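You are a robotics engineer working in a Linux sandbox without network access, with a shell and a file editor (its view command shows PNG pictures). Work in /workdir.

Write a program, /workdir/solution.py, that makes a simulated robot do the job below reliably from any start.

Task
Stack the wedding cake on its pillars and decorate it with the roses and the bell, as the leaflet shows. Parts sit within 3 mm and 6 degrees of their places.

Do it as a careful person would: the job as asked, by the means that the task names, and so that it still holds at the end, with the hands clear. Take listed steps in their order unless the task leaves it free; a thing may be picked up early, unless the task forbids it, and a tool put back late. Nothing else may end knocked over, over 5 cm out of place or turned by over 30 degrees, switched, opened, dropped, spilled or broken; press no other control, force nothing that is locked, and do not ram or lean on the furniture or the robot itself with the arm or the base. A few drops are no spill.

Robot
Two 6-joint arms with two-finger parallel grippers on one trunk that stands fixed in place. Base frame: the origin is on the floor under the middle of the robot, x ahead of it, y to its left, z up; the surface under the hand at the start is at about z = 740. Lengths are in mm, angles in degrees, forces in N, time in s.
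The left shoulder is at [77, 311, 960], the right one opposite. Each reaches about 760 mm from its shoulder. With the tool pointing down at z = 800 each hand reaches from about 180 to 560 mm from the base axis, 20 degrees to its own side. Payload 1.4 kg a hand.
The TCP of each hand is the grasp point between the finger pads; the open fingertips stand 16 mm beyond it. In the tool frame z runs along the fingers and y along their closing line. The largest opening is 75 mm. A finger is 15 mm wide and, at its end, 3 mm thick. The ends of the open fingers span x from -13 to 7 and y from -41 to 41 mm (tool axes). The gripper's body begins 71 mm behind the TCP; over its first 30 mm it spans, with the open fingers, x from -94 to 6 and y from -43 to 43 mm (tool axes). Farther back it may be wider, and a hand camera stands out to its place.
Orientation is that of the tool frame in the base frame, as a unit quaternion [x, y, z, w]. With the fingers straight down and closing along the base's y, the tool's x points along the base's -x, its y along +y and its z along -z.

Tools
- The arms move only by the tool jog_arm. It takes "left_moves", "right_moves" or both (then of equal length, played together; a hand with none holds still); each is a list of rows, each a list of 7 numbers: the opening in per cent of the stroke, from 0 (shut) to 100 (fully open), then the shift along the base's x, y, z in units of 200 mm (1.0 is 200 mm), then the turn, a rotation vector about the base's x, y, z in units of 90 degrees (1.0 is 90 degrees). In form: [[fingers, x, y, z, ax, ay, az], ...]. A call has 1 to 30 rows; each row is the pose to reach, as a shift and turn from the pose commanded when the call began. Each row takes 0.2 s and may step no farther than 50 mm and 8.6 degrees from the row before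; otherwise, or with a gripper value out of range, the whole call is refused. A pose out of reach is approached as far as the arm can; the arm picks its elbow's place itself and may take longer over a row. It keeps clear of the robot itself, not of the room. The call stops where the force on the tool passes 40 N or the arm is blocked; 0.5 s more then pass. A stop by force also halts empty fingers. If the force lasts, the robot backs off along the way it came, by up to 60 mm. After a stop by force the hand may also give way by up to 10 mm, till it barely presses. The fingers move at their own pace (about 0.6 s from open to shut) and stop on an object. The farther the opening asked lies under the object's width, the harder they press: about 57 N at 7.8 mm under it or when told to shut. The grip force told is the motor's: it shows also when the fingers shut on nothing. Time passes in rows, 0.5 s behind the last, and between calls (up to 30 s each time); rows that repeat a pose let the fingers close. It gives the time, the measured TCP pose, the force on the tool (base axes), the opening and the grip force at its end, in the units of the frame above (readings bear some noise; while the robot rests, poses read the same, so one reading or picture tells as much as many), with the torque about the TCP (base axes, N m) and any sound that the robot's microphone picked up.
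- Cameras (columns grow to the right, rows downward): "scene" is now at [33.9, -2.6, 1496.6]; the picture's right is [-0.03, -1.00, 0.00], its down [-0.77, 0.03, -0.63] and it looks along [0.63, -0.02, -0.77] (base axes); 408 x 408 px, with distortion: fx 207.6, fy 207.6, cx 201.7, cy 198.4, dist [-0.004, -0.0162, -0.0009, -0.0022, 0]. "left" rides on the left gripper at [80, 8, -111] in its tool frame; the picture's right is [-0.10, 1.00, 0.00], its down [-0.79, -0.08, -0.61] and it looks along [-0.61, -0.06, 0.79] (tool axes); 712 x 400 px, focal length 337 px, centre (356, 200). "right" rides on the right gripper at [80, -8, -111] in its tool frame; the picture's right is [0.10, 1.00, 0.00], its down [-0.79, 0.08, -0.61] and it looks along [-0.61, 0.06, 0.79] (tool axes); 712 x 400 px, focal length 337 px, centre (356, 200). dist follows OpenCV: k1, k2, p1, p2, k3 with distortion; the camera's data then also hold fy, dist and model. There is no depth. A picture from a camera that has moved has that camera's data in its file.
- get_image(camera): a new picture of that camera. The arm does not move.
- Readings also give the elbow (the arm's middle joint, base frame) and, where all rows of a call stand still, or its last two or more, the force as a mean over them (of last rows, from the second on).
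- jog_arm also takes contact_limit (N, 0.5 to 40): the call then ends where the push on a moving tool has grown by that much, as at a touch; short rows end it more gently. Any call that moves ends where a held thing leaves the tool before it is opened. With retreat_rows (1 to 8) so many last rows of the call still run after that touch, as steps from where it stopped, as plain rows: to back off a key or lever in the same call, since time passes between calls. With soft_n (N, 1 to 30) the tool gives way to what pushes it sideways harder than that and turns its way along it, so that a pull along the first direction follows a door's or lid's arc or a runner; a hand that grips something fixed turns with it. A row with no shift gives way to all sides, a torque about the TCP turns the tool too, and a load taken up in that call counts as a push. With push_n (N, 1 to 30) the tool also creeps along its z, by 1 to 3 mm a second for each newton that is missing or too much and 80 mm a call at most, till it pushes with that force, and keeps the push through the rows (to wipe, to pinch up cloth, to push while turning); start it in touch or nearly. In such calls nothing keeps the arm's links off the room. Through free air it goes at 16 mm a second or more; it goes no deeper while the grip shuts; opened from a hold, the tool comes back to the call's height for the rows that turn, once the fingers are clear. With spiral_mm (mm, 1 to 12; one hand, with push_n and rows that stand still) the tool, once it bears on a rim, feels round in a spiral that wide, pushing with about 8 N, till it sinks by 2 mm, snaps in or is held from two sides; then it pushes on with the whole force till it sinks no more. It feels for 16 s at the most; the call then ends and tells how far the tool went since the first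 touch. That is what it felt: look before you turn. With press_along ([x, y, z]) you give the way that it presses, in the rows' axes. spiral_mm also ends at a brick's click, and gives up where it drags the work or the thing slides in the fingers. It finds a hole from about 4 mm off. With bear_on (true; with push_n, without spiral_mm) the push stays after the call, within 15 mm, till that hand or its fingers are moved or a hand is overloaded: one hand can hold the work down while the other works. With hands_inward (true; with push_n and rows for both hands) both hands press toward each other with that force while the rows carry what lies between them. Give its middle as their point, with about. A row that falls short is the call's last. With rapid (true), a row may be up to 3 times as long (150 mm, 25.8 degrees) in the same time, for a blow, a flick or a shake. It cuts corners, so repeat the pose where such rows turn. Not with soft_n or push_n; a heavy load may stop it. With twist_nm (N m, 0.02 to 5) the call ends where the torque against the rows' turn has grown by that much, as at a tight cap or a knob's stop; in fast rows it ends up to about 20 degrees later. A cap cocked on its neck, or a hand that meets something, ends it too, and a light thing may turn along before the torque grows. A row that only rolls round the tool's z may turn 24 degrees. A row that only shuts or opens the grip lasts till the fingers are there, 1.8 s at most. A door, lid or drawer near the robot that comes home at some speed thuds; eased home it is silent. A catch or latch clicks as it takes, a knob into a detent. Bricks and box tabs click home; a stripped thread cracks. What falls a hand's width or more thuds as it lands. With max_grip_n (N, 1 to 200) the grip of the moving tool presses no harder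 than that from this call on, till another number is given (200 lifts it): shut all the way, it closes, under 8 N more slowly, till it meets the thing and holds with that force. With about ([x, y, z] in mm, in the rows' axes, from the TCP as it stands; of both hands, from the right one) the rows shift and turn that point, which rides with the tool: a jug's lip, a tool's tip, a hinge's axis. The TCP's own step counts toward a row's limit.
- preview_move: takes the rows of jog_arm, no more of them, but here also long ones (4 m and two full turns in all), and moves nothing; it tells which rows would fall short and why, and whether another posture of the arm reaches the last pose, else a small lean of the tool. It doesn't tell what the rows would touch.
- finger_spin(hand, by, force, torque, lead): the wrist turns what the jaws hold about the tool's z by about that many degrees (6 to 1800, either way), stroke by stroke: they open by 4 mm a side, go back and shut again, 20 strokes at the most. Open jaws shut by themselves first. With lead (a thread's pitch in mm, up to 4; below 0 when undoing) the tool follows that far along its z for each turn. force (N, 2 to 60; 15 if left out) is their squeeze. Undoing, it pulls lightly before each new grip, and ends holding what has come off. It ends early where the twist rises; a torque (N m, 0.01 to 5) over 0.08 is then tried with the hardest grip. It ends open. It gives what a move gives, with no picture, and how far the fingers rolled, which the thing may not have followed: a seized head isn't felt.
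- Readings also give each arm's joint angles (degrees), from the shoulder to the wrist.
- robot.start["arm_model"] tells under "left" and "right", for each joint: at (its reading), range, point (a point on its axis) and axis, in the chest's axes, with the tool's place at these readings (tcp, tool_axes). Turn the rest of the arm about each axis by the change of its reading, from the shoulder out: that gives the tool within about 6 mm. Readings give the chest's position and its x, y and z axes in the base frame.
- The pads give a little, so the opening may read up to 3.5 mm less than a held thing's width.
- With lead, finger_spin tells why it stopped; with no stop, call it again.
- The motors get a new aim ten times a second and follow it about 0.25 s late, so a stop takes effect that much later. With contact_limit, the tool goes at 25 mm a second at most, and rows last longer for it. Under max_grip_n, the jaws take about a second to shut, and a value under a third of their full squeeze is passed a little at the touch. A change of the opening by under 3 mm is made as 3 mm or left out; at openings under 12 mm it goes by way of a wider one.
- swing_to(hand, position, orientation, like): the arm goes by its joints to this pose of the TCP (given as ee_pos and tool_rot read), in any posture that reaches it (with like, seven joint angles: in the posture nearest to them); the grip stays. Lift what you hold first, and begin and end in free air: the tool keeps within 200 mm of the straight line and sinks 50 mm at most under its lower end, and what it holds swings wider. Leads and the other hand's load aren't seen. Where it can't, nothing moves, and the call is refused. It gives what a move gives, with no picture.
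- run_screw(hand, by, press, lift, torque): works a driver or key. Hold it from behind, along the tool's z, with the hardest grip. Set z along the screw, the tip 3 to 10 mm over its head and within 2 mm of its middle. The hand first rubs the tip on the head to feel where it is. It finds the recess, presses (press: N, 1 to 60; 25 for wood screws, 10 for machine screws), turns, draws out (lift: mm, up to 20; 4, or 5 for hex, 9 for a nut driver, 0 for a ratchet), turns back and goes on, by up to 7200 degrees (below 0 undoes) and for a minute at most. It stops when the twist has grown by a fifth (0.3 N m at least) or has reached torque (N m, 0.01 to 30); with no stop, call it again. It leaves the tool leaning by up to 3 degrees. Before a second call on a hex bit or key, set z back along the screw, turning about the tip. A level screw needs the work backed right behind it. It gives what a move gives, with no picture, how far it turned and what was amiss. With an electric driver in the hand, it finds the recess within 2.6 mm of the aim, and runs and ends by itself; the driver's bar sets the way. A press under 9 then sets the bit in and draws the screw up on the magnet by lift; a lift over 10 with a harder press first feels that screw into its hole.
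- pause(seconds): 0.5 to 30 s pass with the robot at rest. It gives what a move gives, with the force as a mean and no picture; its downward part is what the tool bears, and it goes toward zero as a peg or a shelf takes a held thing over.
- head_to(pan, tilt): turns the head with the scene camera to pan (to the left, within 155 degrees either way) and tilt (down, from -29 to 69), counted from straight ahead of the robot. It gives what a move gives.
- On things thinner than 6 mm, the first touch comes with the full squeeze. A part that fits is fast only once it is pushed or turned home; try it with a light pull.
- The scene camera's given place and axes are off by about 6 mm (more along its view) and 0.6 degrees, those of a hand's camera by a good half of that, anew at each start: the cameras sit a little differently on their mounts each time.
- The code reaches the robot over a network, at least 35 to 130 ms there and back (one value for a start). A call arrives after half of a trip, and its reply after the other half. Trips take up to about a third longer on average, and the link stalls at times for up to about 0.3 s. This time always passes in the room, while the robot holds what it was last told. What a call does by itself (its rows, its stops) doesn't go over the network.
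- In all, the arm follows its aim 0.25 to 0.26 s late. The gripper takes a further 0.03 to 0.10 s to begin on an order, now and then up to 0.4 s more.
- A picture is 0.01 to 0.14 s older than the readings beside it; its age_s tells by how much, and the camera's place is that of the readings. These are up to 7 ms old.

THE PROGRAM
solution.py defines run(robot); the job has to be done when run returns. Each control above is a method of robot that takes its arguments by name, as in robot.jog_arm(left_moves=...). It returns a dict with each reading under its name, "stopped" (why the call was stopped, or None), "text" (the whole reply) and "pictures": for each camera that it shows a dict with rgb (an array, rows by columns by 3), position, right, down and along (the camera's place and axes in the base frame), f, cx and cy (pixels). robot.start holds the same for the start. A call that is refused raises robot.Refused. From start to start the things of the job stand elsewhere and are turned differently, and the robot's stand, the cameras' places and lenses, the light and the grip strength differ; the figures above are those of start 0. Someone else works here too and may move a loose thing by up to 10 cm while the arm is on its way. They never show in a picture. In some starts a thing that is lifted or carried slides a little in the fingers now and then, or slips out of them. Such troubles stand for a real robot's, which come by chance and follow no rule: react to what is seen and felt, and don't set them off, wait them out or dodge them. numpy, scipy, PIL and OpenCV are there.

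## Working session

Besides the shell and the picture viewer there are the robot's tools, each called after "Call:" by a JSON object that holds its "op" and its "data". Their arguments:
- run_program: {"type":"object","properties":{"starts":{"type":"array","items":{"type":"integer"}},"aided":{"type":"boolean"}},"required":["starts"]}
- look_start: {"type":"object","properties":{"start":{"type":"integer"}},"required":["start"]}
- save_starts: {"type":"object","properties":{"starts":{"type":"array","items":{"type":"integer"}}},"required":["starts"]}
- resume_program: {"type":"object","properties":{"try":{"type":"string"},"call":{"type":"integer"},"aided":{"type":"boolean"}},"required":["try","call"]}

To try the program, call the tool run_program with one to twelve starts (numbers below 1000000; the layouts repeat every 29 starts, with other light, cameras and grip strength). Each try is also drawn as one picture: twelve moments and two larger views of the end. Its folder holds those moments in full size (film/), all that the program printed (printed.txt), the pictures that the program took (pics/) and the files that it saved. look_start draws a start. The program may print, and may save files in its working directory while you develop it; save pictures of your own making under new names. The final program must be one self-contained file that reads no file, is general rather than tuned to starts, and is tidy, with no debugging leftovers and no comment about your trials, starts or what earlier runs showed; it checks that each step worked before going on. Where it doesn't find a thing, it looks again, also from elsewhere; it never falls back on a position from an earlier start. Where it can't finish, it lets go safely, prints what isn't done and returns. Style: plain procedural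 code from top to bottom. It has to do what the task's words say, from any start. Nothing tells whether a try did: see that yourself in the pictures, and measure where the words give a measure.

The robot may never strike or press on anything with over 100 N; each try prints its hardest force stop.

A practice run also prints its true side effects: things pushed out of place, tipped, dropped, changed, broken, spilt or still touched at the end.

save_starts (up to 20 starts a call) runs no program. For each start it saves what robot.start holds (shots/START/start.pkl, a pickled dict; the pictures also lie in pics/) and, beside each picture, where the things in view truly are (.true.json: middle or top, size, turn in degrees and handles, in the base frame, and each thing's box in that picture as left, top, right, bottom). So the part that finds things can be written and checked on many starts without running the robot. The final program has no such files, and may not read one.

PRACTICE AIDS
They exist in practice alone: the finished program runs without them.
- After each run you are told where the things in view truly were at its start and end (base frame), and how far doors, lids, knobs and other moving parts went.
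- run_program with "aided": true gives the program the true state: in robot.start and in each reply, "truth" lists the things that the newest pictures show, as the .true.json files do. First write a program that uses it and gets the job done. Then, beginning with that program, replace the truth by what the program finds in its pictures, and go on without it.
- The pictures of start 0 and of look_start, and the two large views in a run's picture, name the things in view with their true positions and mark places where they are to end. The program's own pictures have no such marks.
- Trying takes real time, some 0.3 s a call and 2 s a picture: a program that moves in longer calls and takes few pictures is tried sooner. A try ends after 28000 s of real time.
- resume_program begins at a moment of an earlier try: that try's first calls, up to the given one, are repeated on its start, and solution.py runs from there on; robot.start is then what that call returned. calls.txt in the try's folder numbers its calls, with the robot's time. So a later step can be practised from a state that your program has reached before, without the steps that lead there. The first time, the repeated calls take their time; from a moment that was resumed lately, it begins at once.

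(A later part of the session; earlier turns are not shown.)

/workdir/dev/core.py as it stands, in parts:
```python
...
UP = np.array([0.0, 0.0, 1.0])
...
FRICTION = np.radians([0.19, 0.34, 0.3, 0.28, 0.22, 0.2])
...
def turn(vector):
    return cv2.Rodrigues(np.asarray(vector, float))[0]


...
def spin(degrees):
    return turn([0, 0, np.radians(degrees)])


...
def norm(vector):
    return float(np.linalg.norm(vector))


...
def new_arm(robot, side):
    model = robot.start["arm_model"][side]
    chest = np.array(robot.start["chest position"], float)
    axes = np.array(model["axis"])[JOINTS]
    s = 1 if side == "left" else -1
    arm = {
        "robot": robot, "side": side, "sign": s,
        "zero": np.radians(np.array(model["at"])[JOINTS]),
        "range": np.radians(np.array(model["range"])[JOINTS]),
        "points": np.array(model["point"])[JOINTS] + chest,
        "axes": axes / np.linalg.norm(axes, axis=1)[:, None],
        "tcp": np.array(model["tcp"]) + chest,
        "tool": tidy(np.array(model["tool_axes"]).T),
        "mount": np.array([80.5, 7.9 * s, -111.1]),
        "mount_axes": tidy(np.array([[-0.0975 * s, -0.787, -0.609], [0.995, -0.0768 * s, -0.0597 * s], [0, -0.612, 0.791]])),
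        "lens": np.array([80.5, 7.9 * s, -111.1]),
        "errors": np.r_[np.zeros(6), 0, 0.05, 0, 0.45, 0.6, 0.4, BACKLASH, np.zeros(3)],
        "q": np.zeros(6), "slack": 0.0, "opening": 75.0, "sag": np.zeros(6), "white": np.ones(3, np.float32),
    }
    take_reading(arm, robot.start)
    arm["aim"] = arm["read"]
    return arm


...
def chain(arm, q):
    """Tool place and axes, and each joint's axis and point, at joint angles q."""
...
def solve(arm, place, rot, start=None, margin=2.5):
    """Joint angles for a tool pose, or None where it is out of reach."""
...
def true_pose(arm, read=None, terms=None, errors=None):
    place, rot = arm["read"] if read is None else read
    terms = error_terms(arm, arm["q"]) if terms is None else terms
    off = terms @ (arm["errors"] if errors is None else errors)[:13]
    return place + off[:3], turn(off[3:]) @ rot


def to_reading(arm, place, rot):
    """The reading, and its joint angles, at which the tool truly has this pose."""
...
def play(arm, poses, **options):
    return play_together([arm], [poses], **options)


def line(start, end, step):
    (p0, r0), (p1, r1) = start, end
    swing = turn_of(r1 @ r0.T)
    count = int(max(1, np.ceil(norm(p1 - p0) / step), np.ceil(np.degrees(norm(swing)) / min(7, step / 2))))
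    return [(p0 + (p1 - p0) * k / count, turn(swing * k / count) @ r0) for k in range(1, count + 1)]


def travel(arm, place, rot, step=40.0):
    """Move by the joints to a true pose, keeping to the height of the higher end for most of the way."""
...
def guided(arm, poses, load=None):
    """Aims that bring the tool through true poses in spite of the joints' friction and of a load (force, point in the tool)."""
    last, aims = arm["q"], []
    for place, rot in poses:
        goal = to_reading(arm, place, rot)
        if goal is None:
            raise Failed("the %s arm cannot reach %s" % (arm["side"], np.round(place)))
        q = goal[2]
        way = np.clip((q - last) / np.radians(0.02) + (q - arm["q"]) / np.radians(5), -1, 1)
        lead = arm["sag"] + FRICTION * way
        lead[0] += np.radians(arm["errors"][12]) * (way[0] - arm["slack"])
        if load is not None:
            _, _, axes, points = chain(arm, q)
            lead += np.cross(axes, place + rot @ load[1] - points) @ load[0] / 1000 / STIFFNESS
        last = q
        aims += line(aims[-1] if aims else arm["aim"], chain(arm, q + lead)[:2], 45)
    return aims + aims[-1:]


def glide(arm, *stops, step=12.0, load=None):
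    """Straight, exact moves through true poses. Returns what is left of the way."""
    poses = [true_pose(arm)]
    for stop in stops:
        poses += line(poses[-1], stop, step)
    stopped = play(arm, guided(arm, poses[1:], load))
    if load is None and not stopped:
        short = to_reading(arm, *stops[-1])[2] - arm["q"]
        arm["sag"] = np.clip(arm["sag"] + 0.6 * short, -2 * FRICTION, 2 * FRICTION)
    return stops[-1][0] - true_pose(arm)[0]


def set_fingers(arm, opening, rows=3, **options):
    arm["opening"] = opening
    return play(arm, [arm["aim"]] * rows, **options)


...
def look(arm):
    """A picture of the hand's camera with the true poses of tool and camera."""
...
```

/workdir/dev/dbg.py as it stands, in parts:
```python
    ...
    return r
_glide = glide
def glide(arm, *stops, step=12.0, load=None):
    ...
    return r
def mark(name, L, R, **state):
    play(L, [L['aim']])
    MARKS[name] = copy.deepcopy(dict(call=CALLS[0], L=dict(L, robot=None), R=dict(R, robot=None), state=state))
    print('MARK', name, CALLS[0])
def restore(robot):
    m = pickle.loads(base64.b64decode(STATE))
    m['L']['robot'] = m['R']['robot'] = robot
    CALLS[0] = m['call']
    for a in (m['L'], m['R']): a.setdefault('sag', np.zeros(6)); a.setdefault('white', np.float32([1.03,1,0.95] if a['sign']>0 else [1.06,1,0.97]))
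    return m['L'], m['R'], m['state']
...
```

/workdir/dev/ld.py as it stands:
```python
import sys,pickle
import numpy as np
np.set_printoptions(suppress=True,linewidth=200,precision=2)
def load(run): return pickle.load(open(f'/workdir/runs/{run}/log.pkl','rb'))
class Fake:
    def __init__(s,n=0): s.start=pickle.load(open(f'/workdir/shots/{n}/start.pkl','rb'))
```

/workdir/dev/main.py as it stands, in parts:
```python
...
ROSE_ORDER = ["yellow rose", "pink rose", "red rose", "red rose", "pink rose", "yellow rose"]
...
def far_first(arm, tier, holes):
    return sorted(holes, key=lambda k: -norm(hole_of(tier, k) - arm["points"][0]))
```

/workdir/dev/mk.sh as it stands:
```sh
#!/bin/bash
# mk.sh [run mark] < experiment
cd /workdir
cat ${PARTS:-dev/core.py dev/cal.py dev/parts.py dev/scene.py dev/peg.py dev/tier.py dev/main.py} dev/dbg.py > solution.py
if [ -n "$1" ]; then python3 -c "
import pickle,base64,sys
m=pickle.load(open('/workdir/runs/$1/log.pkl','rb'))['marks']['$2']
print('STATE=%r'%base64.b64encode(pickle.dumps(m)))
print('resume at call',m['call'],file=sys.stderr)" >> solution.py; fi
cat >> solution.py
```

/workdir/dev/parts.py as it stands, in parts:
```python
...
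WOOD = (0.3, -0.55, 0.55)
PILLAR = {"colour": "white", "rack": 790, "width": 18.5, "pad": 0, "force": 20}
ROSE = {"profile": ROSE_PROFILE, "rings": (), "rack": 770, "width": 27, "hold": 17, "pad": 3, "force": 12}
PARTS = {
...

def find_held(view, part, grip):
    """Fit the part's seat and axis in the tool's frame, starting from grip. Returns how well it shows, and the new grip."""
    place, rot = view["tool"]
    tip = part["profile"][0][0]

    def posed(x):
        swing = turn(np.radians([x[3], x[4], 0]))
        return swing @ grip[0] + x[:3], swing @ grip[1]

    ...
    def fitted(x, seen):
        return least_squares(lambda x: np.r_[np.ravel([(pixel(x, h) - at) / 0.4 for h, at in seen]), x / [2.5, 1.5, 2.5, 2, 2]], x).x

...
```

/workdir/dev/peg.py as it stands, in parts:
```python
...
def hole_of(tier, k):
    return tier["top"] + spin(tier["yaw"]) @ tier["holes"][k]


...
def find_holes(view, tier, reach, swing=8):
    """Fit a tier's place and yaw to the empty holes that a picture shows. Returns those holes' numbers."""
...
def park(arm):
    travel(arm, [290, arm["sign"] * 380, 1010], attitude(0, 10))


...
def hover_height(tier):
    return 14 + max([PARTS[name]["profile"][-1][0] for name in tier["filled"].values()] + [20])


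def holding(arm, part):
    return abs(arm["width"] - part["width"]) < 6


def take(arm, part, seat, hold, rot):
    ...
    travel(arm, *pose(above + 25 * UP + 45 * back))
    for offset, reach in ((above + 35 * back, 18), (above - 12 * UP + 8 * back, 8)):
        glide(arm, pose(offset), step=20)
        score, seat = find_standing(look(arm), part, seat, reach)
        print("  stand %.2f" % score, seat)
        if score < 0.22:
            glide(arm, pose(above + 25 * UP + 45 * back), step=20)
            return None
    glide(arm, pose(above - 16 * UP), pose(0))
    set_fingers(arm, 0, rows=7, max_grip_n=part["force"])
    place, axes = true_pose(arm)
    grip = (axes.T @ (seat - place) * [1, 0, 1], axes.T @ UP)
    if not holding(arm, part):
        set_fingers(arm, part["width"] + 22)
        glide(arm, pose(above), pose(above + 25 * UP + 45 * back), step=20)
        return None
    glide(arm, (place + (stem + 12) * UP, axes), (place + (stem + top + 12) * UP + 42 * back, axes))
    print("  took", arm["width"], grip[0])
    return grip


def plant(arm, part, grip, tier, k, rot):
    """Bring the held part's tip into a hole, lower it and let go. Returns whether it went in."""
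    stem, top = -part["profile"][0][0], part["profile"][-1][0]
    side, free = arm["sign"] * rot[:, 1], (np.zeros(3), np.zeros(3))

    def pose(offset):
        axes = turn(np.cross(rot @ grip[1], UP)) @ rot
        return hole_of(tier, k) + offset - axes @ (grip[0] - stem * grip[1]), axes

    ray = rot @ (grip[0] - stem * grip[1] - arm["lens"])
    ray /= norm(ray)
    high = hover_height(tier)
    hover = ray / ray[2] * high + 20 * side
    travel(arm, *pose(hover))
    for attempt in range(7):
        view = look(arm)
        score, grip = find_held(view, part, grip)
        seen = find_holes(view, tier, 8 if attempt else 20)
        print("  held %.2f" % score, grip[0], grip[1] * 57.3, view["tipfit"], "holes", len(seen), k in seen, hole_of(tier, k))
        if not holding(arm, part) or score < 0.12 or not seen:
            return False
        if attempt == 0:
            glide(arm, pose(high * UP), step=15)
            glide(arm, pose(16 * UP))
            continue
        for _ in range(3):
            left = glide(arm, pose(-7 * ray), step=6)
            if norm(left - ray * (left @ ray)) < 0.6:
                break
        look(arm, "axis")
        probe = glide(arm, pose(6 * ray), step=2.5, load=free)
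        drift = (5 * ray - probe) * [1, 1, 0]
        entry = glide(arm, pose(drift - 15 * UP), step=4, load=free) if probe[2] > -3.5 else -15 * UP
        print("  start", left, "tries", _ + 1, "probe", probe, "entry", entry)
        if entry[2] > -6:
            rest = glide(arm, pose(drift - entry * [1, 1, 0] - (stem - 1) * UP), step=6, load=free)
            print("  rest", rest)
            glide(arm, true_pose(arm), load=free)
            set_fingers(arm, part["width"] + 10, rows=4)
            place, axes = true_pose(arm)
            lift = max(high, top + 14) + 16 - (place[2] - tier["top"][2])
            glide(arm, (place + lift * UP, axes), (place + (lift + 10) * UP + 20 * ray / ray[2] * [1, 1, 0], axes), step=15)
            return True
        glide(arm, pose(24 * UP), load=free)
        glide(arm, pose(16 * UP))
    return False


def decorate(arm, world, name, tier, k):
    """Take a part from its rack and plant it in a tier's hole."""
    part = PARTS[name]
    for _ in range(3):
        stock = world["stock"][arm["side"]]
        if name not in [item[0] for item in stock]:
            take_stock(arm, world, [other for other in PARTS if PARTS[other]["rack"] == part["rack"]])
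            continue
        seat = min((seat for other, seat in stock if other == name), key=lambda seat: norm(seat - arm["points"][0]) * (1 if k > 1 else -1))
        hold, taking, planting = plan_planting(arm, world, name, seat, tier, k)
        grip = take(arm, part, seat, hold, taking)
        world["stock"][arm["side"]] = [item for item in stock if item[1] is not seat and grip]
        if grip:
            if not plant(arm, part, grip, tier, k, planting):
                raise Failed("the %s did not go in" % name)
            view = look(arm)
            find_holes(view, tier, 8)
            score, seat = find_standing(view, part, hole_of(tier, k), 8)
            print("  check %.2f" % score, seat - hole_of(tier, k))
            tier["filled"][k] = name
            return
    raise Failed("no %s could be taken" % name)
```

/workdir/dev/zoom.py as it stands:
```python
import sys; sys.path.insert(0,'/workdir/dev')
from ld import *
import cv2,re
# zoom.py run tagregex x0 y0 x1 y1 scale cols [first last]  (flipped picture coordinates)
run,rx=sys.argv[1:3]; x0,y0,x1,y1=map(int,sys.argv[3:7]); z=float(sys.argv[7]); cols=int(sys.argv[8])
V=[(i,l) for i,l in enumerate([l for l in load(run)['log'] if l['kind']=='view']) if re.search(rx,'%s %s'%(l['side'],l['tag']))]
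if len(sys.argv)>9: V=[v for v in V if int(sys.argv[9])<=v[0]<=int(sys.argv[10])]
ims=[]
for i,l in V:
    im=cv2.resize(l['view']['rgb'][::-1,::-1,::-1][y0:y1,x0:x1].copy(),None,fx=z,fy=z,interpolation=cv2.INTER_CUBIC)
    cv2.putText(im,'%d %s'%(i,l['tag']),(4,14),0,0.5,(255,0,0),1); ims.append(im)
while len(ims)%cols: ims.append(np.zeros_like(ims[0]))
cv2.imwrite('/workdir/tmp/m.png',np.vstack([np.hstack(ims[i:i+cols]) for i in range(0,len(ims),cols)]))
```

Call:
{"op": "resume_program", "data": {"try": "021_start0", "call": 142, "aided": true}}

```text
start 0: the program ran to its end; ended at 237 s after 40 calls; force stops 0; side effects: wc rose0 is still touched; picture: runs/022_start0/film.png
truly, at the start (base frame, mm): bottom tier middle [407.0, -27.0, 778.0], turned -91.0 degrees; middle tier middle [357.0, 212.0, 773.0], turned -93.0 degrees; top tier middle [365.0, -219.0, 768.0], turned -110.0 degrees; bell topper middle [486.0, -406.0, 778.0], turned -105.0 degrees; tall pillar middle [593.0, 307.0, 793.0], turned -83.0 degrees; short pillar middle [539.0, 300.0, 788.0], turned -83.0 degrees; tall pillar middle [599.0, 255.0, 793.0], turned -83.0 degrees; short pillar middle [546.0, 248.0, 788.0], turned -83.0 degrees; tall pillar middle [606.0, 204.0, 793.0], turned -83.0 degrees; short pillar middle [552.0, 197.0, 788.0], turned -83.0 degrees; tall pillar middle [612.0, 152.0, 793.0], turned -83.0 degrees; short pillar middle [559.0, 145.0, 788.0], turned -83.0 degrees; rose pick middle [575.0, -306.0, 770.0], turned -105.0 degrees; rose pick middle [502.0, -348.0, 770.0], turned -105.0 degrees; rose pick middle [533.0, -232.0, 770.0], turned -105.0 degrees; rose pick middle [560.0, -364.0, 770.0], turned -105.0 degrees
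truly, at the end (base frame, mm): bottom tier middle [407.0, -27.0, 778.0], turned -91.0 degrees; middle tier middle [357.0, 212.0, 773.0], turned -93.0 degrees; top tier middle [365.0, -219.0, 768.0], turned -110.0 degrees; tall pillar middle [373.0, -59.0, 820.0], turned -128.0 degrees; short pillar middle [539.0, 300.0, 788.0], turned -83.0 degrees; tall pillar middle [375.0, 6.0, 820.0], turned -116.0 degrees; short pillar middle [546.0, 248.0, 788.0], turned -83.0 degrees; tall pillar middle [440.0, 5.0, 820.0], turned -106.0 degrees; short pillar middle [552.0, 197.0, 788.0], turned -83.0 degrees; tall pillar middle [439.0, -60.0, 820.0], turned -99.0 degrees; short pillar middle [559.0, 145.0, 788.0], turned -83.0 degrees; rose pick middle [397.0, 55.0, 837.0], turned -88.0 degrees; pillar rack middle [576.0, 226.0, 765.0], turned -83.0 degrees
stock [('yello', [574.0, -307.0], 0.77), ('red r', [559.0, -364.0], 0.77), ('yello', [517.0, -291.0], 0.77), ('pink ', [502.0, -349.0], 0.76), ('red r', [533.0, -234.0], 0.73), ('pink ', [589.0, -250.0], 0.67), ('bell', [486.0, -406.0], 0.67)]
plan yellow rose 4 room 3.8 hold 17 pitch 24
  stand 0.59 [ 572.58 -308.45  770.  ]
  stand 0.58 [ 572.68 -308.9   770.  ]
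  took 26.3 [ 3.62 -0.   14.93]
[np.int64(4), np.int64(5)] (array([ 3.38, -0.63, 15.56]), array([-0.4 , -0.  , -0.92])) (0.89, array([0.44, 0.69])) [ 0.49  0.6  -0.64] [396.52  52.51 816.25]
MARK held 158
-10 [-4.87 -5.76  6.23] along -9.79 off [-0.11  0.07 -0.02] [[391.0, 50.0, 842.0]]
-10 [-5.42 -6.17  6.95] along -10.75 off [-0.18  0.24  0.08] [[391.0, 49.0, 843.0]]
-7 [-2.36 -3.23  6.38] along -7.15 off [1.12 1.03 1.82] [[394.0, 53.0, 843.0]]
-5 [-2.89 -3.3   1.45] along -4.30 off [-0.8  -0.73 -1.29] [[394.0, 53.0, 839.0]]
-3 [-2.  -1.7  1.6] along -3.01 off [-0.54  0.09 -0.33] [[395.0, 54.0, 838.0]]
-1 [-0.6  -1.52  0.87] along -1.75 off [ 0.26 -0.47 -0.25] [[396.0, 54.0, 838.0]]
1 [ 0.12 -0.03  0.85] along -0.50 off [0.36 0.27 0.53] [[397.0, 54.0, 838.0]]
3 [1.32 1.05 0.03] along 1.25 off [0.71 0.31 0.83] [[397.0, 55.0, 837.0]]
```

```bash
cd /workdir; python3 dev/zoom.py 022_start0 'right (exp|s)' 315 220 385 320 4.2 5;  python3 - <<'E'
import sys; sys.path.insert(0,'/workdir/dev')
from ld import *
for l in load('022_start0')['log'][-26:]:
    if l['kind']=='glide': print('move',np.degrees(l['goal']-l['q0']),'lead',np.degrees(l['cmd']-l['goal']),'err',np.degrees(l['q']-l['goal']),'sag',np.degrees(l['sag']))
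E
```

```text
move [-0.26 -0.9   3.95 -2.68  0.32 -0.13] lead [-0.09 -0.43  0.08 -0.17  0.24 -0.19] err [-0.05  0.03 -0.01 -0.04 -0.19 -0.06] sag [-0.07 -0.09 -0.22  0.11  0.02  0.01]
move [ 0.27 -0.03  0.01  0.04  0.19  0.06] lead [ 0.15 -0.45 -0.07  0.41  0.35  0.25] err [ 0.03 -0.14  0.09  0.05  0.    0.05] sag [-0.03 -0.1  -0.22  0.13  0.13  0.05]
move [-0.21  0.77 -0.71 -0.08  0.   -0.03] lead [-0.01  0.32 -0.57 -0.18  0.12 -0.11] err [ 0.01 -0.   -0.4   0.2   0.02 -0.08] sag [-0.05 -0.02 -0.27  0.1   0.13  0.02]
move [ 0.11  0.43 -0.02 -0.21 -0.01  0.09] lead [-0.    0.32  0.07 -0.3   0.    0.27] err [-0.01  0.04  0.35 -0.35  0.03  0.32] sag [-0.06 -0.02 -0.03 -0.02  0.11  0.07]
move [ 0.12  0.39 -0.77  0.34 -0.03 -0.3 ] lead [ 0.13  0.32 -0.33  0.26 -0.11 -0.13] err [ 0.08  0.15 -0.22  0.26  0.1   0.13] sag [-0.06 -0.02 -0.03 -0.02  0.11  0.07]
move [-0.28  0.28 -0.2  -0.26 -0.09 -0.11] lead [-0.25  0.32 -0.33 -0.3  -0.11 -0.13] err [-0.16 -0.07  0.05  0.13 -0.27 -0.15] sag [-0.06 -0.02 -0.03 -0.02  0.11  0.07]
move [ 0.39  0.5  -0.47 -0.13  0.28  0.16] lead [ 0.13  0.32 -0.33 -0.3   0.33  0.27] err [-0.02 -0.2  -0.02  0.27 -0.01  0.04] sag [-0.06 -0.02 -0.03 -0.02  0.11  0.07]
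move [ 0.03  0.63 -0.41 -0.27  0.01 -0.03] lead [ 0.13  0.32 -0.33 -0.3   0.15 -0.08] err [-0.04 -0.33  0.11  0.15  0.05  0.12] sag [-0.06 -0.02 -0.03 -0.02  0.11  0.07]
```

View /workdir/tmp/m.png

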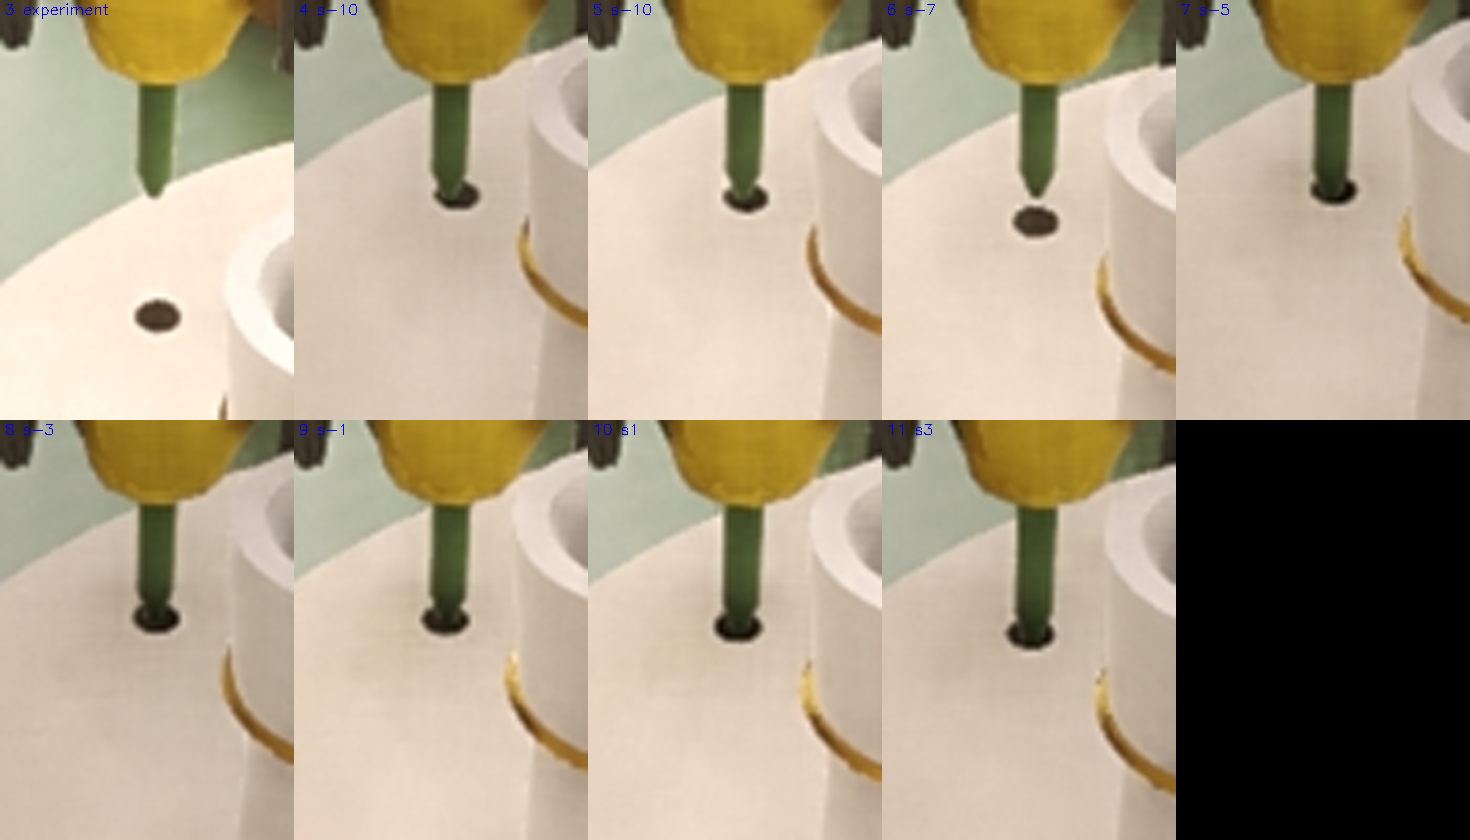

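```bash
cd /workdir; dev/mk.sh 022_start0 held <<'E'
def creep(arm, goal, lags, rows, gain, learn=True):
    q=to_reading(arm,*goal)[2]; q0=arm['q']; c0=solve(arm,*arm['aim'],margin=-9)
    way=np.sign(q-q0)*(np.abs(q-q0)>np.radians(0.03))
    q[0]+=np.radians(arm['errors'][12])*(way[0]-arm['slack'])*abs(way[0])
    c1=np.where(way>0,q+lags[0],np.where(way<0,q+lags[1],q0+np.clip(c0-q0,0.5*lags[1],0.5*lags[0])))
    play(arm,[chain(arm,c0+(c1-c0)*k/rows)[:2] for k in range(1,rows+1)])
    if learn:
        for d,s in ((0,1),(1,-1)): lags[d]+=gain*(way==s)*(c1-arm['q']-lags[d])
    return true_pose(arm)[0]-goal[0], way, c1-arm['q']
def experiment(robot):
    L,R,S=restore(robot); W=S['W']; B=W['tiers']['bottom']; arm=R
    p,r=true_pose(arm); rng=np.random.default_rng(0)
    for rows,gain in ((1,.7),(3,.7),(8,.7),(8,.3),(15,.7)):
        lags=np.array([FRICTION,-FRICTION]); E=[]
        for t in range(4):
            base=p+[0,0,30]+np.r_[rng.uniform(-8,8,2),0]
            glide(arm,(base+25*UP,r)); glide(arm,(base+np.r_[rng.uniform(-1.5,1.5,2),16],r))
            e=[]
            for h in (12,9,6,3,0,-3):
                d,way,lag=creep(arm,(base+h*UP,r),lags,rows,gain); e.append(d)
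                if t==3 and rows in (3,15): print('   ',way,np.degrees(lag),d)
            E.append(e)
        E=np.array(E); print(rows,gain,'lateral rms by step',np.sqrt((E[...,:2]**2).sum(2).mean(0)),'z',np.sqrt((E[...,2]**2).mean(0)),np.degrees(lags).round(2).tolist())
E
```

```text
resume at call 158
```

Call:
{"op": "resume_program", "data": {"try": "022_start0", "call": 158}}

```text
start 0: the program ran to its end; ended at 524 s after 160 calls; force stops 0; side effects: wc rose0 is still touched; picture: runs/023_start0/film.png
truly, at the start (base frame, mm): bottom tier middle [407.0, -27.0, 778.0], turned -91.0 degrees; middle tier middle [357.0, 212.0, 773.0], turned -93.0 degrees; top tier middle [365.0, -219.0, 768.0], turned -110.0 degrees; bell topper middle [486.0, -406.0, 778.0], turned -105.0 degrees; tall pillar middle [593.0, 307.0, 793.0], turned -83.0 degrees; short pillar middle [539.0, 300.0, 788.0], turned -83.0 degrees; tall pillar middle [599.0, 255.0, 793.0], turned -83.0 degrees; short pillar middle [546.0, 248.0, 788.0], turned -83.0 degrees; tall pillar middle [606.0, 204.0, 793.0], turned -83.0 degrees; short pillar middle [552.0, 197.0, 788.0], turned -83.0 degrees; tall pillar middle [612.0, 152.0, 793.0], turned -83.0 degrees; short pillar middle [559.0, 145.0, 788.0], turned -83.0 degrees; rose pick middle [575.0, -306.0, 770.0], turned -105.0 degrees; rose pick middle [502.0, -348.0, 770.0], turned -105.0 degrees; rose pick middle [533.0, -232.0, 770.0], turned -105.0 degrees; rose pick middle [560.0, -364.0, 770.0], turned -105.0 degrees
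truly, at the end (base frame, mm): bottom tier middle [407.0, -27.0, 778.0], turned -91.0 degrees; middle tier middle [357.0, 212.0, 773.0], turned -93.0 degrees; top tier middle [365.0, -219.0, 768.0], turned -110.0 degrees; short pillar middle [539.0, 300.0, 788.0], turned -83.0 degrees; tall pillar middle [375.0, 6.0, 820.0], turned -116.0 degrees; short pillar middle [546.0, 248.0, 788.0], turned -83.0 degrees; tall pillar middle [440.0, 5.0, 820.0], turned -106.0 degrees; short pillar middle [552.0, 197.0, 788.0], turned -83.0 degrees; tall pillar middle [439.0, -60.0, 820.0], turned -99.0 degrees; short pillar middle [559.0, 145.0, 788.0], turned -83.0 degrees; rose pick middle [398.0, 65.0, 880.0], turned -88.0 degrees; pillar rack middle [576.0, 226.0, 765.0], turned -83.0 degrees; rose rack middle [539.0, -327.0, 755.0], turned -105.0 degrees
1 0.7 lateral rms by step [0.65 0.75 0.98 0.65 0.91 0.77] z [1.72 1.2  0.85 1.24 1.04 0.57] [[0.11, 0.36, 0.41, 0.28, 0.14, 0.1], [-0.33, -0.31, -0.1, -0.48, -0.14, -0.07]]
    [ 1. -1.  1. -1.  1.  1.] [ 0.1  -0.36  0.32 -0.32  0.23  0.03] [0.78 0.85 1.64]
    [ 0. -0.  1. -1.  1. -1.] [ 0.01 -0.14  0.11 -0.34  0.03 -0.17] [-0.23 -0.76 -0.43]
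    [-0.  1.  1. -1. -1. -1.] [ 0.1   0.24  0.32 -0.37  0.06  0.03] [0.   0.94 1.65]
    [-0.  1.  1. -1.  1.  1.] [-0.12  0.28  0.09 -0.19 -0.17  0.17] [-0.06 -0.09 -0.24]
    [-1.  1.  1. -1. -1.  1.] [-0.22  0.33  0.33 -0.52 -0.12 -0.06] [-0.39  0.08  1.36]
    [-1.  1.  1. -1. -1. -1.] [-0.18  0.31  0.56 -0.62 -0.23 -0.23] [0.69 0.07 1.34]
3 0.7 lateral rms by step [0.7  0.55 0.76 0.57 0.58 0.56] z [1.27 0.51 1.34 0.46 1.53 0.84] [[0.09, 0.31, 0.47, 0.28, -0.09, 0.0], [-0.19, -0.34, 0.03, -0.57, -0.19, -0.16]]
8 0.7 lateral rms by step [0.72 0.52 0.68 0.47 0.78 0.48] z [1.24 0.75 1.43 0.76 1.5  1.57] [[0.06, 0.47, -0.12, 0.28, 0.04, 0.23], [-0.18, -0.23, -0.3, -0.04, -0.28, -0.1]]
8 0.3 lateral rms by step [0.89 0.77 0.63 0.8  0.53 1.12] z [1.07 0.61 0.86 0.58 1.14 1.26] [[0.07, 0.43, -0.17, 0.28, 0.15, 0.01], [-0.21, -0.29, -0.33, 0.07, -0.12, -0.14]]
    [ 1.  1.  1. -1. -1.  1.] [-0.08  0.3   0.08 -0.25 -0.4   0.24] [-1.37  1.46 -0.32]
    [-1. -1.  1. -1. -0. -1.] [-0.24 -0.03 -0.56  0.43 -0.09 -0.16] [ 0.15  0.09 -0.7 ]
    [ 0.  1. -0.  0.  1.  1.] [-0.14  0.57 -0.38  0.14  0.16  0.12] [-0.46 -0.58  0.8 ]
    [ 0.  1.  1. -1.  0. -1.] [-0.19  0.49 -0.37  0.1   0.01 -0.28] [-0.15 -0.59 -0.12]
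    [ 0.  1.  1. -1. -1. -1.] [-0.09  0.54 -0.19 -0.08 -0.03  0.02] [-0.47  0.38  1.17]
    [ 0.  1.  1. -1.  1.  1.] [-0.05  0.16  0.13 -0.37  0.19 -0.02] [-0.12 -0.09 -1.35]
15 0.7 lateral rms by step [1.17 0.5  0.44 0.5  0.38 0.52] z [0.63 0.62 0.74 0.55 1.15 0.84] [[-0.01, 0.27, 0.02, 0.28, 0.18, 0.03], [-0.25, -0.09, -0.3, -0.27, -0.14, -0.07]]
```

```bash
cd /workdir; dev/mk.sh 022_start0 held <<'E'
def experiment(robot):
    L,R,S=restore(robot); W=S['W']; B=W['tiers']['bottom']; arm=R
    p,r=true_pose(arm); free=(np.zeros(3),np.zeros(3)); T=np.array([20,0,60.])
    for name,hs,step,load in (('one',(0,),2,free),('three',(9,4,0),2,free),('three1',(9,4,0),0.7,free),('learn',(9,4,0),2,None),('two',(6,0),1,free)):
        rng=np.random.default_rng(0); E=[]; arm['sag']=np.zeros(6)
        for t in range(8):
            base=p+[0,0,30]+np.r_[rng.uniform(-10,10,2),rng.uniform(0,20)]
            glide(arm,(base+np.r_[rng.uniform(-4,4,2),40],r),load=load); glide(arm,(base+np.r_[rng.uniform(-1.5,1.5,2),16],r),load=load)
            for h in hs: glide(arm,(base+h*UP,r),step=step,load=load)
            a,b=true_pose(arm); E.append(a+b@T-base-r@T)
        E=np.array(E)@spin(50); print(name,'mean',E.mean(0),'sd',E.std(0),'max',np.hypot(E[:,0],E[:,1]).max())
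E
```

```text
resume at call 158
```

Call:
{"op": "resume_program", "data": {"try": "022_start0", "call": 158}}

```text
start 0: the program ran to its end; ended at 539 s after 176 calls; force stops 0; side effects: wc rose0 is still touched; picture: runs/024_start0/film.png
truly, at the start (base frame, mm): bottom tier middle [407.0, -27.0, 778.0], turned -91.0 degrees; middle tier middle [357.0, 212.0, 773.0], turned -93.0 degrees; top tier middle [365.0, -219.0, 768.0], turned -110.0 degrees; bell topper middle [486.0, -406.0, 778.0], turned -105.0 degrees; tall pillar middle [593.0, 307.0, 793.0], turned -83.0 degrees; short pillar middle [539.0, 300.0, 788.0], turned -83.0 degrees; tall pillar middle [599.0, 255.0, 793.0], turned -83.0 degrees; short pillar middle [546.0, 248.0, 788.0], turned -83.0 degrees; tall pillar middle [606.0, 204.0, 793.0], turned -83.0 degrees; short pillar middle [552.0, 197.0, 788.0], turned -83.0 degrees; tall pillar middle [612.0, 152.0, 793.0], turned -83.0 degrees; short pillar middle [559.0, 145.0, 788.0], turned -83.0 degrees; rose pick middle [575.0, -306.0, 770.0], turned -105.0 degrees; rose pick middle [502.0, -348.0, 770.0], turned -105.0 degrees; rose pick middle [533.0, -232.0, 770.0], turned -105.0 degrees; rose pick middle [560.0, -364.0, 770.0], turned -105.0 degrees
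truly, at the end (base frame, mm): bottom tier middle [407.0, -27.0, 778.0], turned -91.0 degrees; middle tier middle [357.0, 212.0, 773.0], turned -93.0 degrees; top tier middle [365.0, -219.0, 768.0], turned -110.0 degrees; tall pillar middle [373.0, -59.0, 820.0], turned -128.0 degrees; short pillar middle [539.0, 300.0, 788.0], turned -83.0 degrees; tall pillar middle [375.0, 6.0, 820.0], turned -116.0 degrees; short pillar middle [546.0, 248.0, 788.0], turned -83.0 degrees; tall pillar middle [440.0, 5.0, 820.0], turned -106.0 degrees; short pillar middle [552.0, 197.0, 788.0], turned -83.0 degrees; tall pillar middle [439.0, -60.0, 820.0], turned -99.0 degrees; short pillar middle [559.0, 145.0, 788.0], turned -83.0 degrees; rose pick middle [402.0, 62.0, 888.0], turned -88.0 degrees; pillar rack middle [576.0, 226.0, 765.0], turned -83.0 degrees
one mean [-1.34  0.35 -1.35] sd [0.48 0.52 0.96] max 2.0769504664271947
three mean [-1.54  0.35 -1.45] sd [0.66 0.57 1.24] max 2.809552274995006
three1 mean [-1.14  0.16  0.21] sd [0.33 0.24 0.87] max 1.5495455884268226
learn mean [0.41 0.08 0.03] sd [1.18 0.5  1.73] max 2.7938112839432563
two mean [-1.28  0.33  0.34] sd [0.56 0.27 1.4 ] max 1.9341267501615058
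```

```bash
cd /workdir; python3 - <<'E'
s=open('dev/core.py').read()
a=s.index('def glide('); b=s.index('def set_fingers')
s=s[:a]+'''def glide(arm, *stops, step=12.0, learn=0.6):
    """Straight, exact moves through true poses. Returns what is left of the way, and allows for that share of it from now on."""
    poses = [true_pose(arm)]
    for stop in stops:
        poses += line(poses[-1], stop, step)
    stopped = play(arm, guided(arm, [(place + arm["sag"], rot) for place, rot in poses[1:]]))
    place, rot = true_pose(arm)
    left = stops[-1][0] - place + (stops[-1][1] - rot) @ [15, 0, 50]
    if not stopped:
        arm["sag"] = np.clip(arm["sag"] + learn * left * [1, 1, 0.5], -5, 5)
    return left


'''+s[b:]
s=s.replace('lead = arm["sag"] + FRICTION * way','lead = FRICTION * way').replace('"sag": np.zeros(6)','"sag": np.zeros(3)')
open('dev/core.py','w').write(s)
s=open('dev/dbg.py').read()
a=s.index('_glide = glide'); b=s.index('def mark(')
s=s[:a]+s[b:]
s=s.replace("a.setdefault('sag', np.zeros(6))","a['sag'] = a['sag'] if len(a['sag']) == 3 else np.zeros(3)")
open('dev/dbg.py','w').write(s)
E
dev/mk.sh 022_start0 held <<'E'
def experiment(robot):
    L,R,S=restore(robot); W=S['W']; B=W['tiers']['bottom']; arm=R
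    p,r=true_pose(arm); T=np.array([20,0,60.])
    for name,hs,step,learn in (('a',(11,7,3.5,0),0.7,.6),('b',(10,5,0),0.7,.6),('c',(11,7,3.5,0),0.4,.5),('d',(11,7,3.5,0),1.5,.5)):
        rng=np.random.default_rng(0); E=[]
        for t in range(8):
            arm['sag']=np.zeros(3)
            base=p+[0,0,30]+np.r_[rng.uniform(-10,10,2),rng.uniform(0,20)]
            glide(arm,(base+np.r_[rng.uniform(-4,4,2),40],r)); glide(arm,(base+np.r_[rng.uniform(-1.5,1.5,2),16],r),step=4)
            for h in hs: glide(arm,(base+h*UP,r),step=step,learn=learn)
            a,b=true_pose(arm); E.append(a+b@T-base-r@T)
        E=np.array(E)@spin(50); print(name,'mean',E.mean(0),'sd',E.std(0),'max',np.hypot(E[:,0],E[:,1]).max())
E
```

```text
resume at call 158
```

Call:
{"op": "resume_program", "data": {"try": "022_start0", "call": 158}}

```text
start 0: the program ran to its end; ended at 619 s after 184 calls; force stops 0; side effects: wc rose0 is still touched; picture: runs/025_start0/film.png
truly, at the start (base frame, mm): bottom tier middle [407.0, -27.0, 778.0], turned -91.0 degrees; middle tier middle [357.0, 212.0, 773.0], turned -93.0 degrees; top tier middle [365.0, -219.0, 768.0], turned -110.0 degrees; bell topper middle [486.0, -406.0, 778.0], turned -105.0 degrees; tall pillar middle [593.0, 307.0, 793.0], turned -83.0 degrees; short pillar middle [539.0, 300.0, 788.0], turned -83.0 degrees; tall pillar middle [599.0, 255.0, 793.0], turned -83.0 degrees; short pillar middle [546.0, 248.0, 788.0], turned -83.0 degrees; tall pillar middle [606.0, 204.0, 793.0], turned -83.0 degrees; short pillar middle [552.0, 197.0, 788.0], turned -83.0 degrees; tall pillar middle [612.0, 152.0, 793.0], turned -83.0 degrees; short pillar middle [559.0, 145.0, 788.0], turned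 -83.0 degrees; rose pick middle [575.0, -306.0, 770.0], turned -105.0 degrees; rose pick middle [502.0, -348.0, 770.0], turned -105.0 degrees; rose pick middle [533.0, -232.0, 770.0], turned -105.0 degrees; rose pick middle [560.0, -364.0, 770.0], turned -105.0 degrees
truly, at the end (base frame, mm): bottom tier middle [407.0, -27.0, 778.0], turned -91.0 degrees; middle tier middle [357.0, 212.0, 773.0], turned -93.0 degrees; top tier middle [365.0, -219.0, 768.0], turned -110.0 degrees; tall pillar middle [373.0, -59.0, 820.0], turned -128.0 degrees; short pillar middle [539.0, 300.0, 788.0], turned -83.0 degrees; tall pillar middle [375.0, 6.0, 820.0], turned -116.0 degrees; short pillar middle [546.0, 248.0, 788.0], turned -83.0 degrees; tall pillar middle [440.0, 5.0, 820.0], turned -106.0 degrees; short pillar middle [552.0, 197.0, 788.0], turned -83.0 degrees; tall pillar middle [439.0, -60.0, 820.0], turned -99.0 degrees; short pillar middle [559.0, 145.0, 788.0], turned -83.0 degrees; rose pick middle [405.0, 62.0, 889.0], turned -89.0 degrees; pillar rack middle [576.0, 226.0, 765.0], turned -83.0 degrees
a mean [ 0.27 -0.03  0.71] sd [0.34 0.54 1.22] max 1.2639700914005525
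b mean [ 0.06 -0.16  0.31] sd [0.21 0.29 1.11] max 0.698089425794639
c mean [0.09 0.07 0.74] sd [0.55 0.18 1.13] max 0.9940351678126875
d mean [-0.1   0.04  0.42] sd [0.52 0.49 1.03] max 1.2299597919765033
```

```bash
cd /workdir; python3 - <<'E'
s=open('dev/peg.py').read()
a=s.index('def plant('); b=s.index('def decorate(')
s=s[:a]+'''def plant(arm, part, grip, tier, k, rot):
    """Bring the held part's tip into a hole, lower it and let go. Returns whether it went in."""
    stem, top = -part["profile"][0][0], part["profile"][-1][0]

    def pose(offset):
        axes = turn(np.cross(rot @ grip[1], UP)) @ rot
        return hole_of(tier, k) + offset - axes @ (grip[0] - stem * grip[1]), axes

    def tip():
        place, axes = true_pose(arm)
        return place + axes @ (grip[0] - stem * grip[1]) - hole_of(tier, k)

    sight = grip[0] - stem * grip[1] - arm["lens"]
    ray = rot @ sight / norm(sight)
    high, low = hover_height(tier), 0.06 * norm(sight) / norm(ray[:2])
    travel(arm, *pose(ray / ray[2] * high + 20 * arm["sign"] * rot[:, 1]))
    for attempt in range(8):
        view = look(arm)
        score, grip = find_held(view, part, grip, 4 if attempt < 2 else 0.7)
        seen = find_holes(view, tier, 8 if attempt else 20)
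        print("  held %.2f" % score, grip[0], grip[1] * 57.3, view["tipfit"], "holes", len(seen), k in seen, hole_of(tier, k))
        if not holding(arm, part) or score < 0.12 or not seen:
            return False
        if attempt == 0:
            glide(arm, pose(high * UP), step=15)
        else:
            glide(arm, pose((low + 5) / 2 * UP), step=0.7)
            left = glide(arm, pose(5 * UP), step=0.7)
            touch = [glide(arm, pose(-7 * UP), step=0.7, learn=0), tip()][1]
            if touch[2] < -3:
                touch = [glide(arm, pose(-15 * UP), step=2, learn=0), tip()][1]
            print("  start", left, "touch", touch)
            if touch[2] < -9:
                break
            look(arm, "miss")
            grip = (grip[0] - sight / norm(sight) * touch[2] / ray[2], grip[1])
            glide(arm, pose((low + 8) * UP), learn=0)
        glide(arm, pose(low * UP), step=4)
    else:
        return False
    rest = glide(arm, pose(touch * [1, 1, 0] - (stem - 1) * UP), step=4, learn=0)
    print("  rest", rest)
    glide(arm, true_pose(arm), learn=0)
    set_fingers(arm, part["width"] + 10, rows=4)
    place, axes = true_pose(arm)
    lift = max(high, top + 14) + 16 - (place[2] - tier["top"][2])
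    glide(arm, (place + lift * UP, axes), (place + (lift + 10) * UP + 20 * ray / ray[2] * [1, 1, 0], axes), step=15)
    return True


'''+s[b:]
s=s.replace('''    glide(arm, pose(above - 16 * UP), pose(0))''','''    glide(arm, pose(above - 16 * UP), pose(0), step=5, learn=0)''')
s=s.replace('''(place + (stem + top + 12) * UP + 42 * back, axes))''','''(place + (stem + top + 12) * UP + 42 * back, axes), learn=0)''')
open('dev/peg.py','w').write(s)
s=open('dev/parts.py').read()
s=s.replace('def find_held(view, part, grip):','def find_held(view, part, grip, doubt):').replace('x / [2.5, 1.5, 2.5, 2, 2]','x / [doubt, 1.5, doubt, 2.5, 2]')
s=s.replace('"hold": 17, "pad": 3, "force": 12}','"hold": 17, "pad": 3, "force": 25}').replace('"pad": 0, "force": 20}','"pad": 0, "force": 30}')
open('dev/parts.py','w').write(s)
E
dev/mk.sh 021_start0 ready <<'E'
def experiment(robot):
    L,R,S=restore(robot); W=S['W']; B=W['tiers']['bottom']
    for k in far_first(L,B,range(4)): decorate(L,W,'tall pillar',B,k)
    park(L); mark('pillars',L,R,W=W)
    for k in range(6): decorate(R,W,ROSE_ORDER[k],B,4+k)
    park(R); mark('roses',L,R,W=W)
E
```

```text
resume at call 29
```

Call:
{"op": "resume_program", "data": {"try": "021_start0", "call": 29}}

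```text
start 0: the program crashed; ended at 416 s after 206 calls; force stops 0; side effects: wc rose2 is still touched; picture: runs/026_start0/film.png
truly, at the start (base frame, mm): bottom tier middle [407.0, -27.0, 778.0], turned -91.0 degrees; middle tier middle [357.0, 212.0, 773.0], turned -93.0 degrees; top tier middle [365.0, -219.0, 768.0], turned -110.0 degrees; bell topper middle [486.0, -406.0, 778.0], turned -105.0 degrees; tall pillar middle [593.0, 307.0, 793.0], turned -83.0 degrees; short pillar middle [539.0, 300.0, 788.0], turned -83.0 degrees; tall pillar middle [599.0, 255.0, 793.0], turned -83.0 degrees; short pillar middle [546.0, 248.0, 788.0], turned -83.0 degrees; tall pillar middle [606.0, 204.0, 793.0], turned -83.0 degrees; short pillar middle [552.0, 197.0, 788.0], turned -83.0 degrees; tall pillar middle [612.0, 152.0, 793.0], turned -83.0 degrees; short pillar middle [559.0, 145.0, 788.0], turned -83.0 degrees; rose pick middle [575.0, -306.0, 770.0], turned -105.0 degrees; rose pick middle [502.0, -348.0, 770.0], turned -105.0 degrees; rose pick middle [533.0, -232.0, 770.0], turned -105.0 degrees; rose pick middle [560.0, -364.0, 770.0], turned -105.0 degrees
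truly, at the end (base frame, mm): bottom tier middle [407.0, -27.0, 778.0], turned -91.0 degrees; middle tier middle [357.0, 212.0, 773.0], turned -93.0 degrees; top tier middle [365.0, -219.0, 768.0], turned -110.0 degrees; bell topper middle [486.0, -406.0, 778.0], turned -105.0 degrees; tall pillar middle [374.0, -58.0, 820.0], turned -132.0 degrees; short pillar middle [539.0, 300.0, 788.0], turned -83.0 degrees; tall pillar middle [376.0, 7.0, 820.0], turned -117.0 degrees; short pillar middle [546.0, 248.0, 788.0], turned -83.0 degrees; tall pillar middle [440.0, 6.0, 820.0], turned -109.0 degrees; short pillar middle [552.0, 197.0, 788.0], turned -83.0 degrees; tall pillar middle [439.0, -59.0, 820.0], turned -97.0 degrees; short pillar middle [559.0, 145.0, 788.0], turned -83.0 degrees; rose pick middle [575.0, -306.0, 770.0], turned -105.0 degrees; rose pick middle [355.0, 34.0, 817.0], turned -139.0 degrees; rose pick middle [340.0, 6.0, 848.0], turned -82.0 degrees; rose pick middle [560.0, -364.0, 770.0], turned -105.0 degrees
and 0.56 [ 499.14 -350.88  770.  ]
  took 25.5 [ 7.98  0.   16.88]
  held 0.28 [ 7.54 -0.68 19.17] [-30.51  -0.78 -48.5 ] (0.99, array([1.19, 1.31])) holes 4 True [357.77  35.17 817.57]
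  held 0.37 [ 7.6  -0.66 19.31] [-30.51  -1.01 -48.49] (0.99, array([0.31, 0.06])) holes 5 True [356.    34.98 816.87]
  start [-0.61 -0.77 -1.29] touch [ 5.14  1.58 -0.5 ]
  held 0.39 [ 9.1  -0.14 17.25] [-34.03  -1.34 -46.08] (0.98, array([ 0.81, -3.81])) holes 5 True [356.23  34.79 817.12]
  start [0.3  0.2  0.42] touch [ -1.48  -1.28 -14.6 ]
  rest [-0.06 -0.37 -3.59]
  check 0.75 [ 0.01 -0.59  0.  ]
plan red rose 6 room 4.3 hold 17 pitch 42
  stand 0.44 [ 527.17 -237.23  770.  ]
  stand 0.34 [ 525.34 -238.86  770.  ]
  took 25.2 [ 9.37  0.   16.07]
  held 0.18 [ 6.85 -0.18 18.25] [-37.44   1.09 -43.36] (0.96, array([-1.44,  1.94])) holes 4 True [333.89  -2.69 817.95]
  held 0.24 [17.33  4.1  21.45] [-37.79  -0.3  -43.07] (0.28, array([-5.31, -5.31])) holes 2 True [332.65  -2.7  817.14]
  start [0.26 0.75 1.  ] touch [ 4.9   5.37 -7.45]
  held 0.15 [20.52  0.42 -2.08] [-44.79  -2.07 -35.67] (0.57, array([5.31, 1.31])) holes 1 True [332.57  -2.87 817.13]
  start [0.06 0.97 1.63] touch [5.24 3.35 2.31]
  held 0.15 [17.3   0.13  1.49] [-45.92  -2.19 -34.2 ] (0.53, array([ 2.31, -5.31])) holes 2 True [332.48  -2.46 816.76]
  start [0.12 0.8  1.15] touch [5.02 5.14 1.78]
  held 0.15 [15.21  0.17  4.88] [-46.18  -2.19 -33.85] (0.5, array([-1.44, -5.31])) holes 2 True [332.32  -2.23 817.06]
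  start [-0.88  0.18  0.26] touch [4.38 5.02 0.95]
  held 0.15 [13.87  0.08  6.52] [-46.33  -2.18 -33.65] (0.47, array([-3.81, -5.31])) holes 2 True [332.89  -2.88 817.01]
  start [0.27 0.65 0.23] touch [ 4.4   4.41 -0.14]
  held 0.10 [23.07  5.3  12.61] [-44.03  -2.46 -36.58] (0.32, array([-5.31, -5.31])) holes 2 True [332.71  -2.44 817.04]
Traceback (most recent call last):
  File "solution.py", line 941, in run
    try: experiment(Counted(robot))
         ~~~~~~~~~~^^^^^^^^^^^^^^^^
  File "solution.py", line 948, in experiment
    for k in range(6): decorate(R,W,ROSE_ORDER[k],B,4+k)
                       ~~~~~~~~^^^^^^^^^^^^^^^^^^^^^^^^^
  File "solution.py", line 840, in decorate
    raise Failed("the %s did not go in" % name)
<run_path>.Failed: the red rose did not go in
```

```bash
cd /workdir; grep -v "stand\|stock" runs/026_start0/printed.txt | head -48 | cut -c1-150; python3 dev/zoom.py 026_start0 'right (plant|miss)' 290 150 420 350 1.5 8
```

```text
plan tall pillar 1 room 7.5 hold 41 pitch 27
  took 18.5 [18.16 -0.   35.95]
  held 0.33 [14.68 -0.54 42.13] [-25.79   1.05 -51.16] (0.95, array([-1.06, -2.31])) holes 2 True [441.5  -58.36 816.07]
  held 0.34 [13.75 -0.8  44.8 ] [-26.67   0.94 -50.7 ] (0.92, array([-1.19, -2.19])) holes 2 True [441.73 -58.16 815.76]
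  start [-0.32  0.06 -1.24] touch [  0.21  -1.42 -13.89]
  rest [0.92 1.01 1.37]
  check 0.36 [ 0.9  -0.27  0.  ]
plan tall pillar 0 room 8.0 hold 41 pitch 24
  took 17.4 [13.02 -0.   33.14]
  held 0.34 [10.39 -1.07 38.14] [-23.22   1.33 -52.37] (0.97, array([-0.69, -2.44])) holes 4 True [442.69   7.19 815.57]
  held 0.33 [ 9.69 -1.2  40.18] [-23.84   1.45 -52.09] (0.93, array([-0.94, -1.44])) holes 4 True [442.08   6.56 815.34]
  start [ 0.31 -0.04 -0.76] touch [ -0.48  -0.1  -15.61]
  rest [0.03 0.47 0.17]
  check 0.18 [0.71 0.15 0.  ]
plan tall pillar 2 room 8.0 hold 41 pitch 24
  took 18.2 [16.1   0.   36.52]
  held 0.31 [13.75 -0.69 41.46] [-23.28   1.04 -52.35] (0.93, array([-0.69, -2.31])) holes 3 True [377.26 -59.41 816.37]
  held 0.31 [12.98 -0.81 43.72] [-23.83   1.04 -52.1 ] (0.9, array([-0.81, -1.56])) holes 3 True [376.6  -58.56 816.88]
  start [ 0.14 -0.89  0.38] touch [  0.54  -0.84 -15.45]
  rest [-0.31  0.49 -0.65]
  check 0.19 [0.49 0.32 0.  ]
plan tall pillar 3 room 8.0 hold 41 pitch 24
  took 17.9 [15.64 -0.   35.44]
  held 0.33 [13.21  0.12 37.55] [-25.46  -0.07 -51.34] (0.97, array([-0.31, -3.69])) holes 5 True [377.88   6.89 817.13]
  held 0.34 [12.87 -0.05 39.23] [-25.63  -0.   -51.25] (0.91, array([-0.44, -0.81])) holes 3 True [377.76   7.8  817.04]
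  start [ 0.29 -0.01 -0.18] touch [ -0.91  -1.19 -15.51]
  rest [0.7  0.84 0.04]
  check 0.20 [ 0.54 -0.02  0.  ]
MARK pillars 123
plan yellow rose 4 room 3.8 hold 17 pitch 24
  took 24.9 [ 4.64  0.   16.22]
  held 0.32 [ 4.98 -0.56 16.23] [-23.57  -0.22 -52.23] (0.87, array([ 0.69, -0.31])) holes 2 False [397.01  52.23 817.28]
  held 0.30 [ 5.31 -0.76 15.84] [-23.87  -0.57 -52.09] (0.96, array([ 0.56, -0.44])) holes 2 True [396.4   52.25 816.2 ]
  start [-0.41 -0.59 -1.87] touch [5.19 5.67 1.5 ]
  held 0.33 [ 4.05 -0.46 17.81] [-23.67  -0.61 -52.18] (0.99, array([-0.31, -5.31])) holes 2 True [396.31  52.97 815.98]
  start [0.42 1.58 0.5 ] touch [  0.89   0.86 -13.3 ]
  rest [ 0.1   0.01 -6.71]
  check 0.61 [0.82 0.56 0.  ]
plan pink rose 5 room 1.9 hold 17 pitch 33
  took 25.5 [ 7.98  0.   16.88]
  held 0.28 [ 7.54 -0.68 19.17] [-30.51  -0.78 -48.5 ] (0.99, array([1.19, 1.31])) holes 4 True [357.77  35.17 817.57]
  held 0.37 [ 7.6  -0.66 19.31] [-30.51  -1.01 -48.49] (0.99, array([0.31, 0.06])) holes 5 True [356.    34.98 816.87]
  start [-0.61 -0.77 -1.29] touch [ 5.14  1.58 -0.5 ]
  held 0.39 [ 9.1  -0.14 17.25] [-34.03  -1.34 -46.08] (0.98, array([ 0.81, -3.81])) holes 5 True [356.23  34.79 817.12]
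  start [0.3  0.2  0.42] touch [ -1.48  -1.28 -14.6 ]
  rest [-0.06 -0.37 -3.59]
  check 0.75 [ 0.01 -0.59  0.  ]
plan red rose 6 room 4.3 hold 17 pitch 42
```

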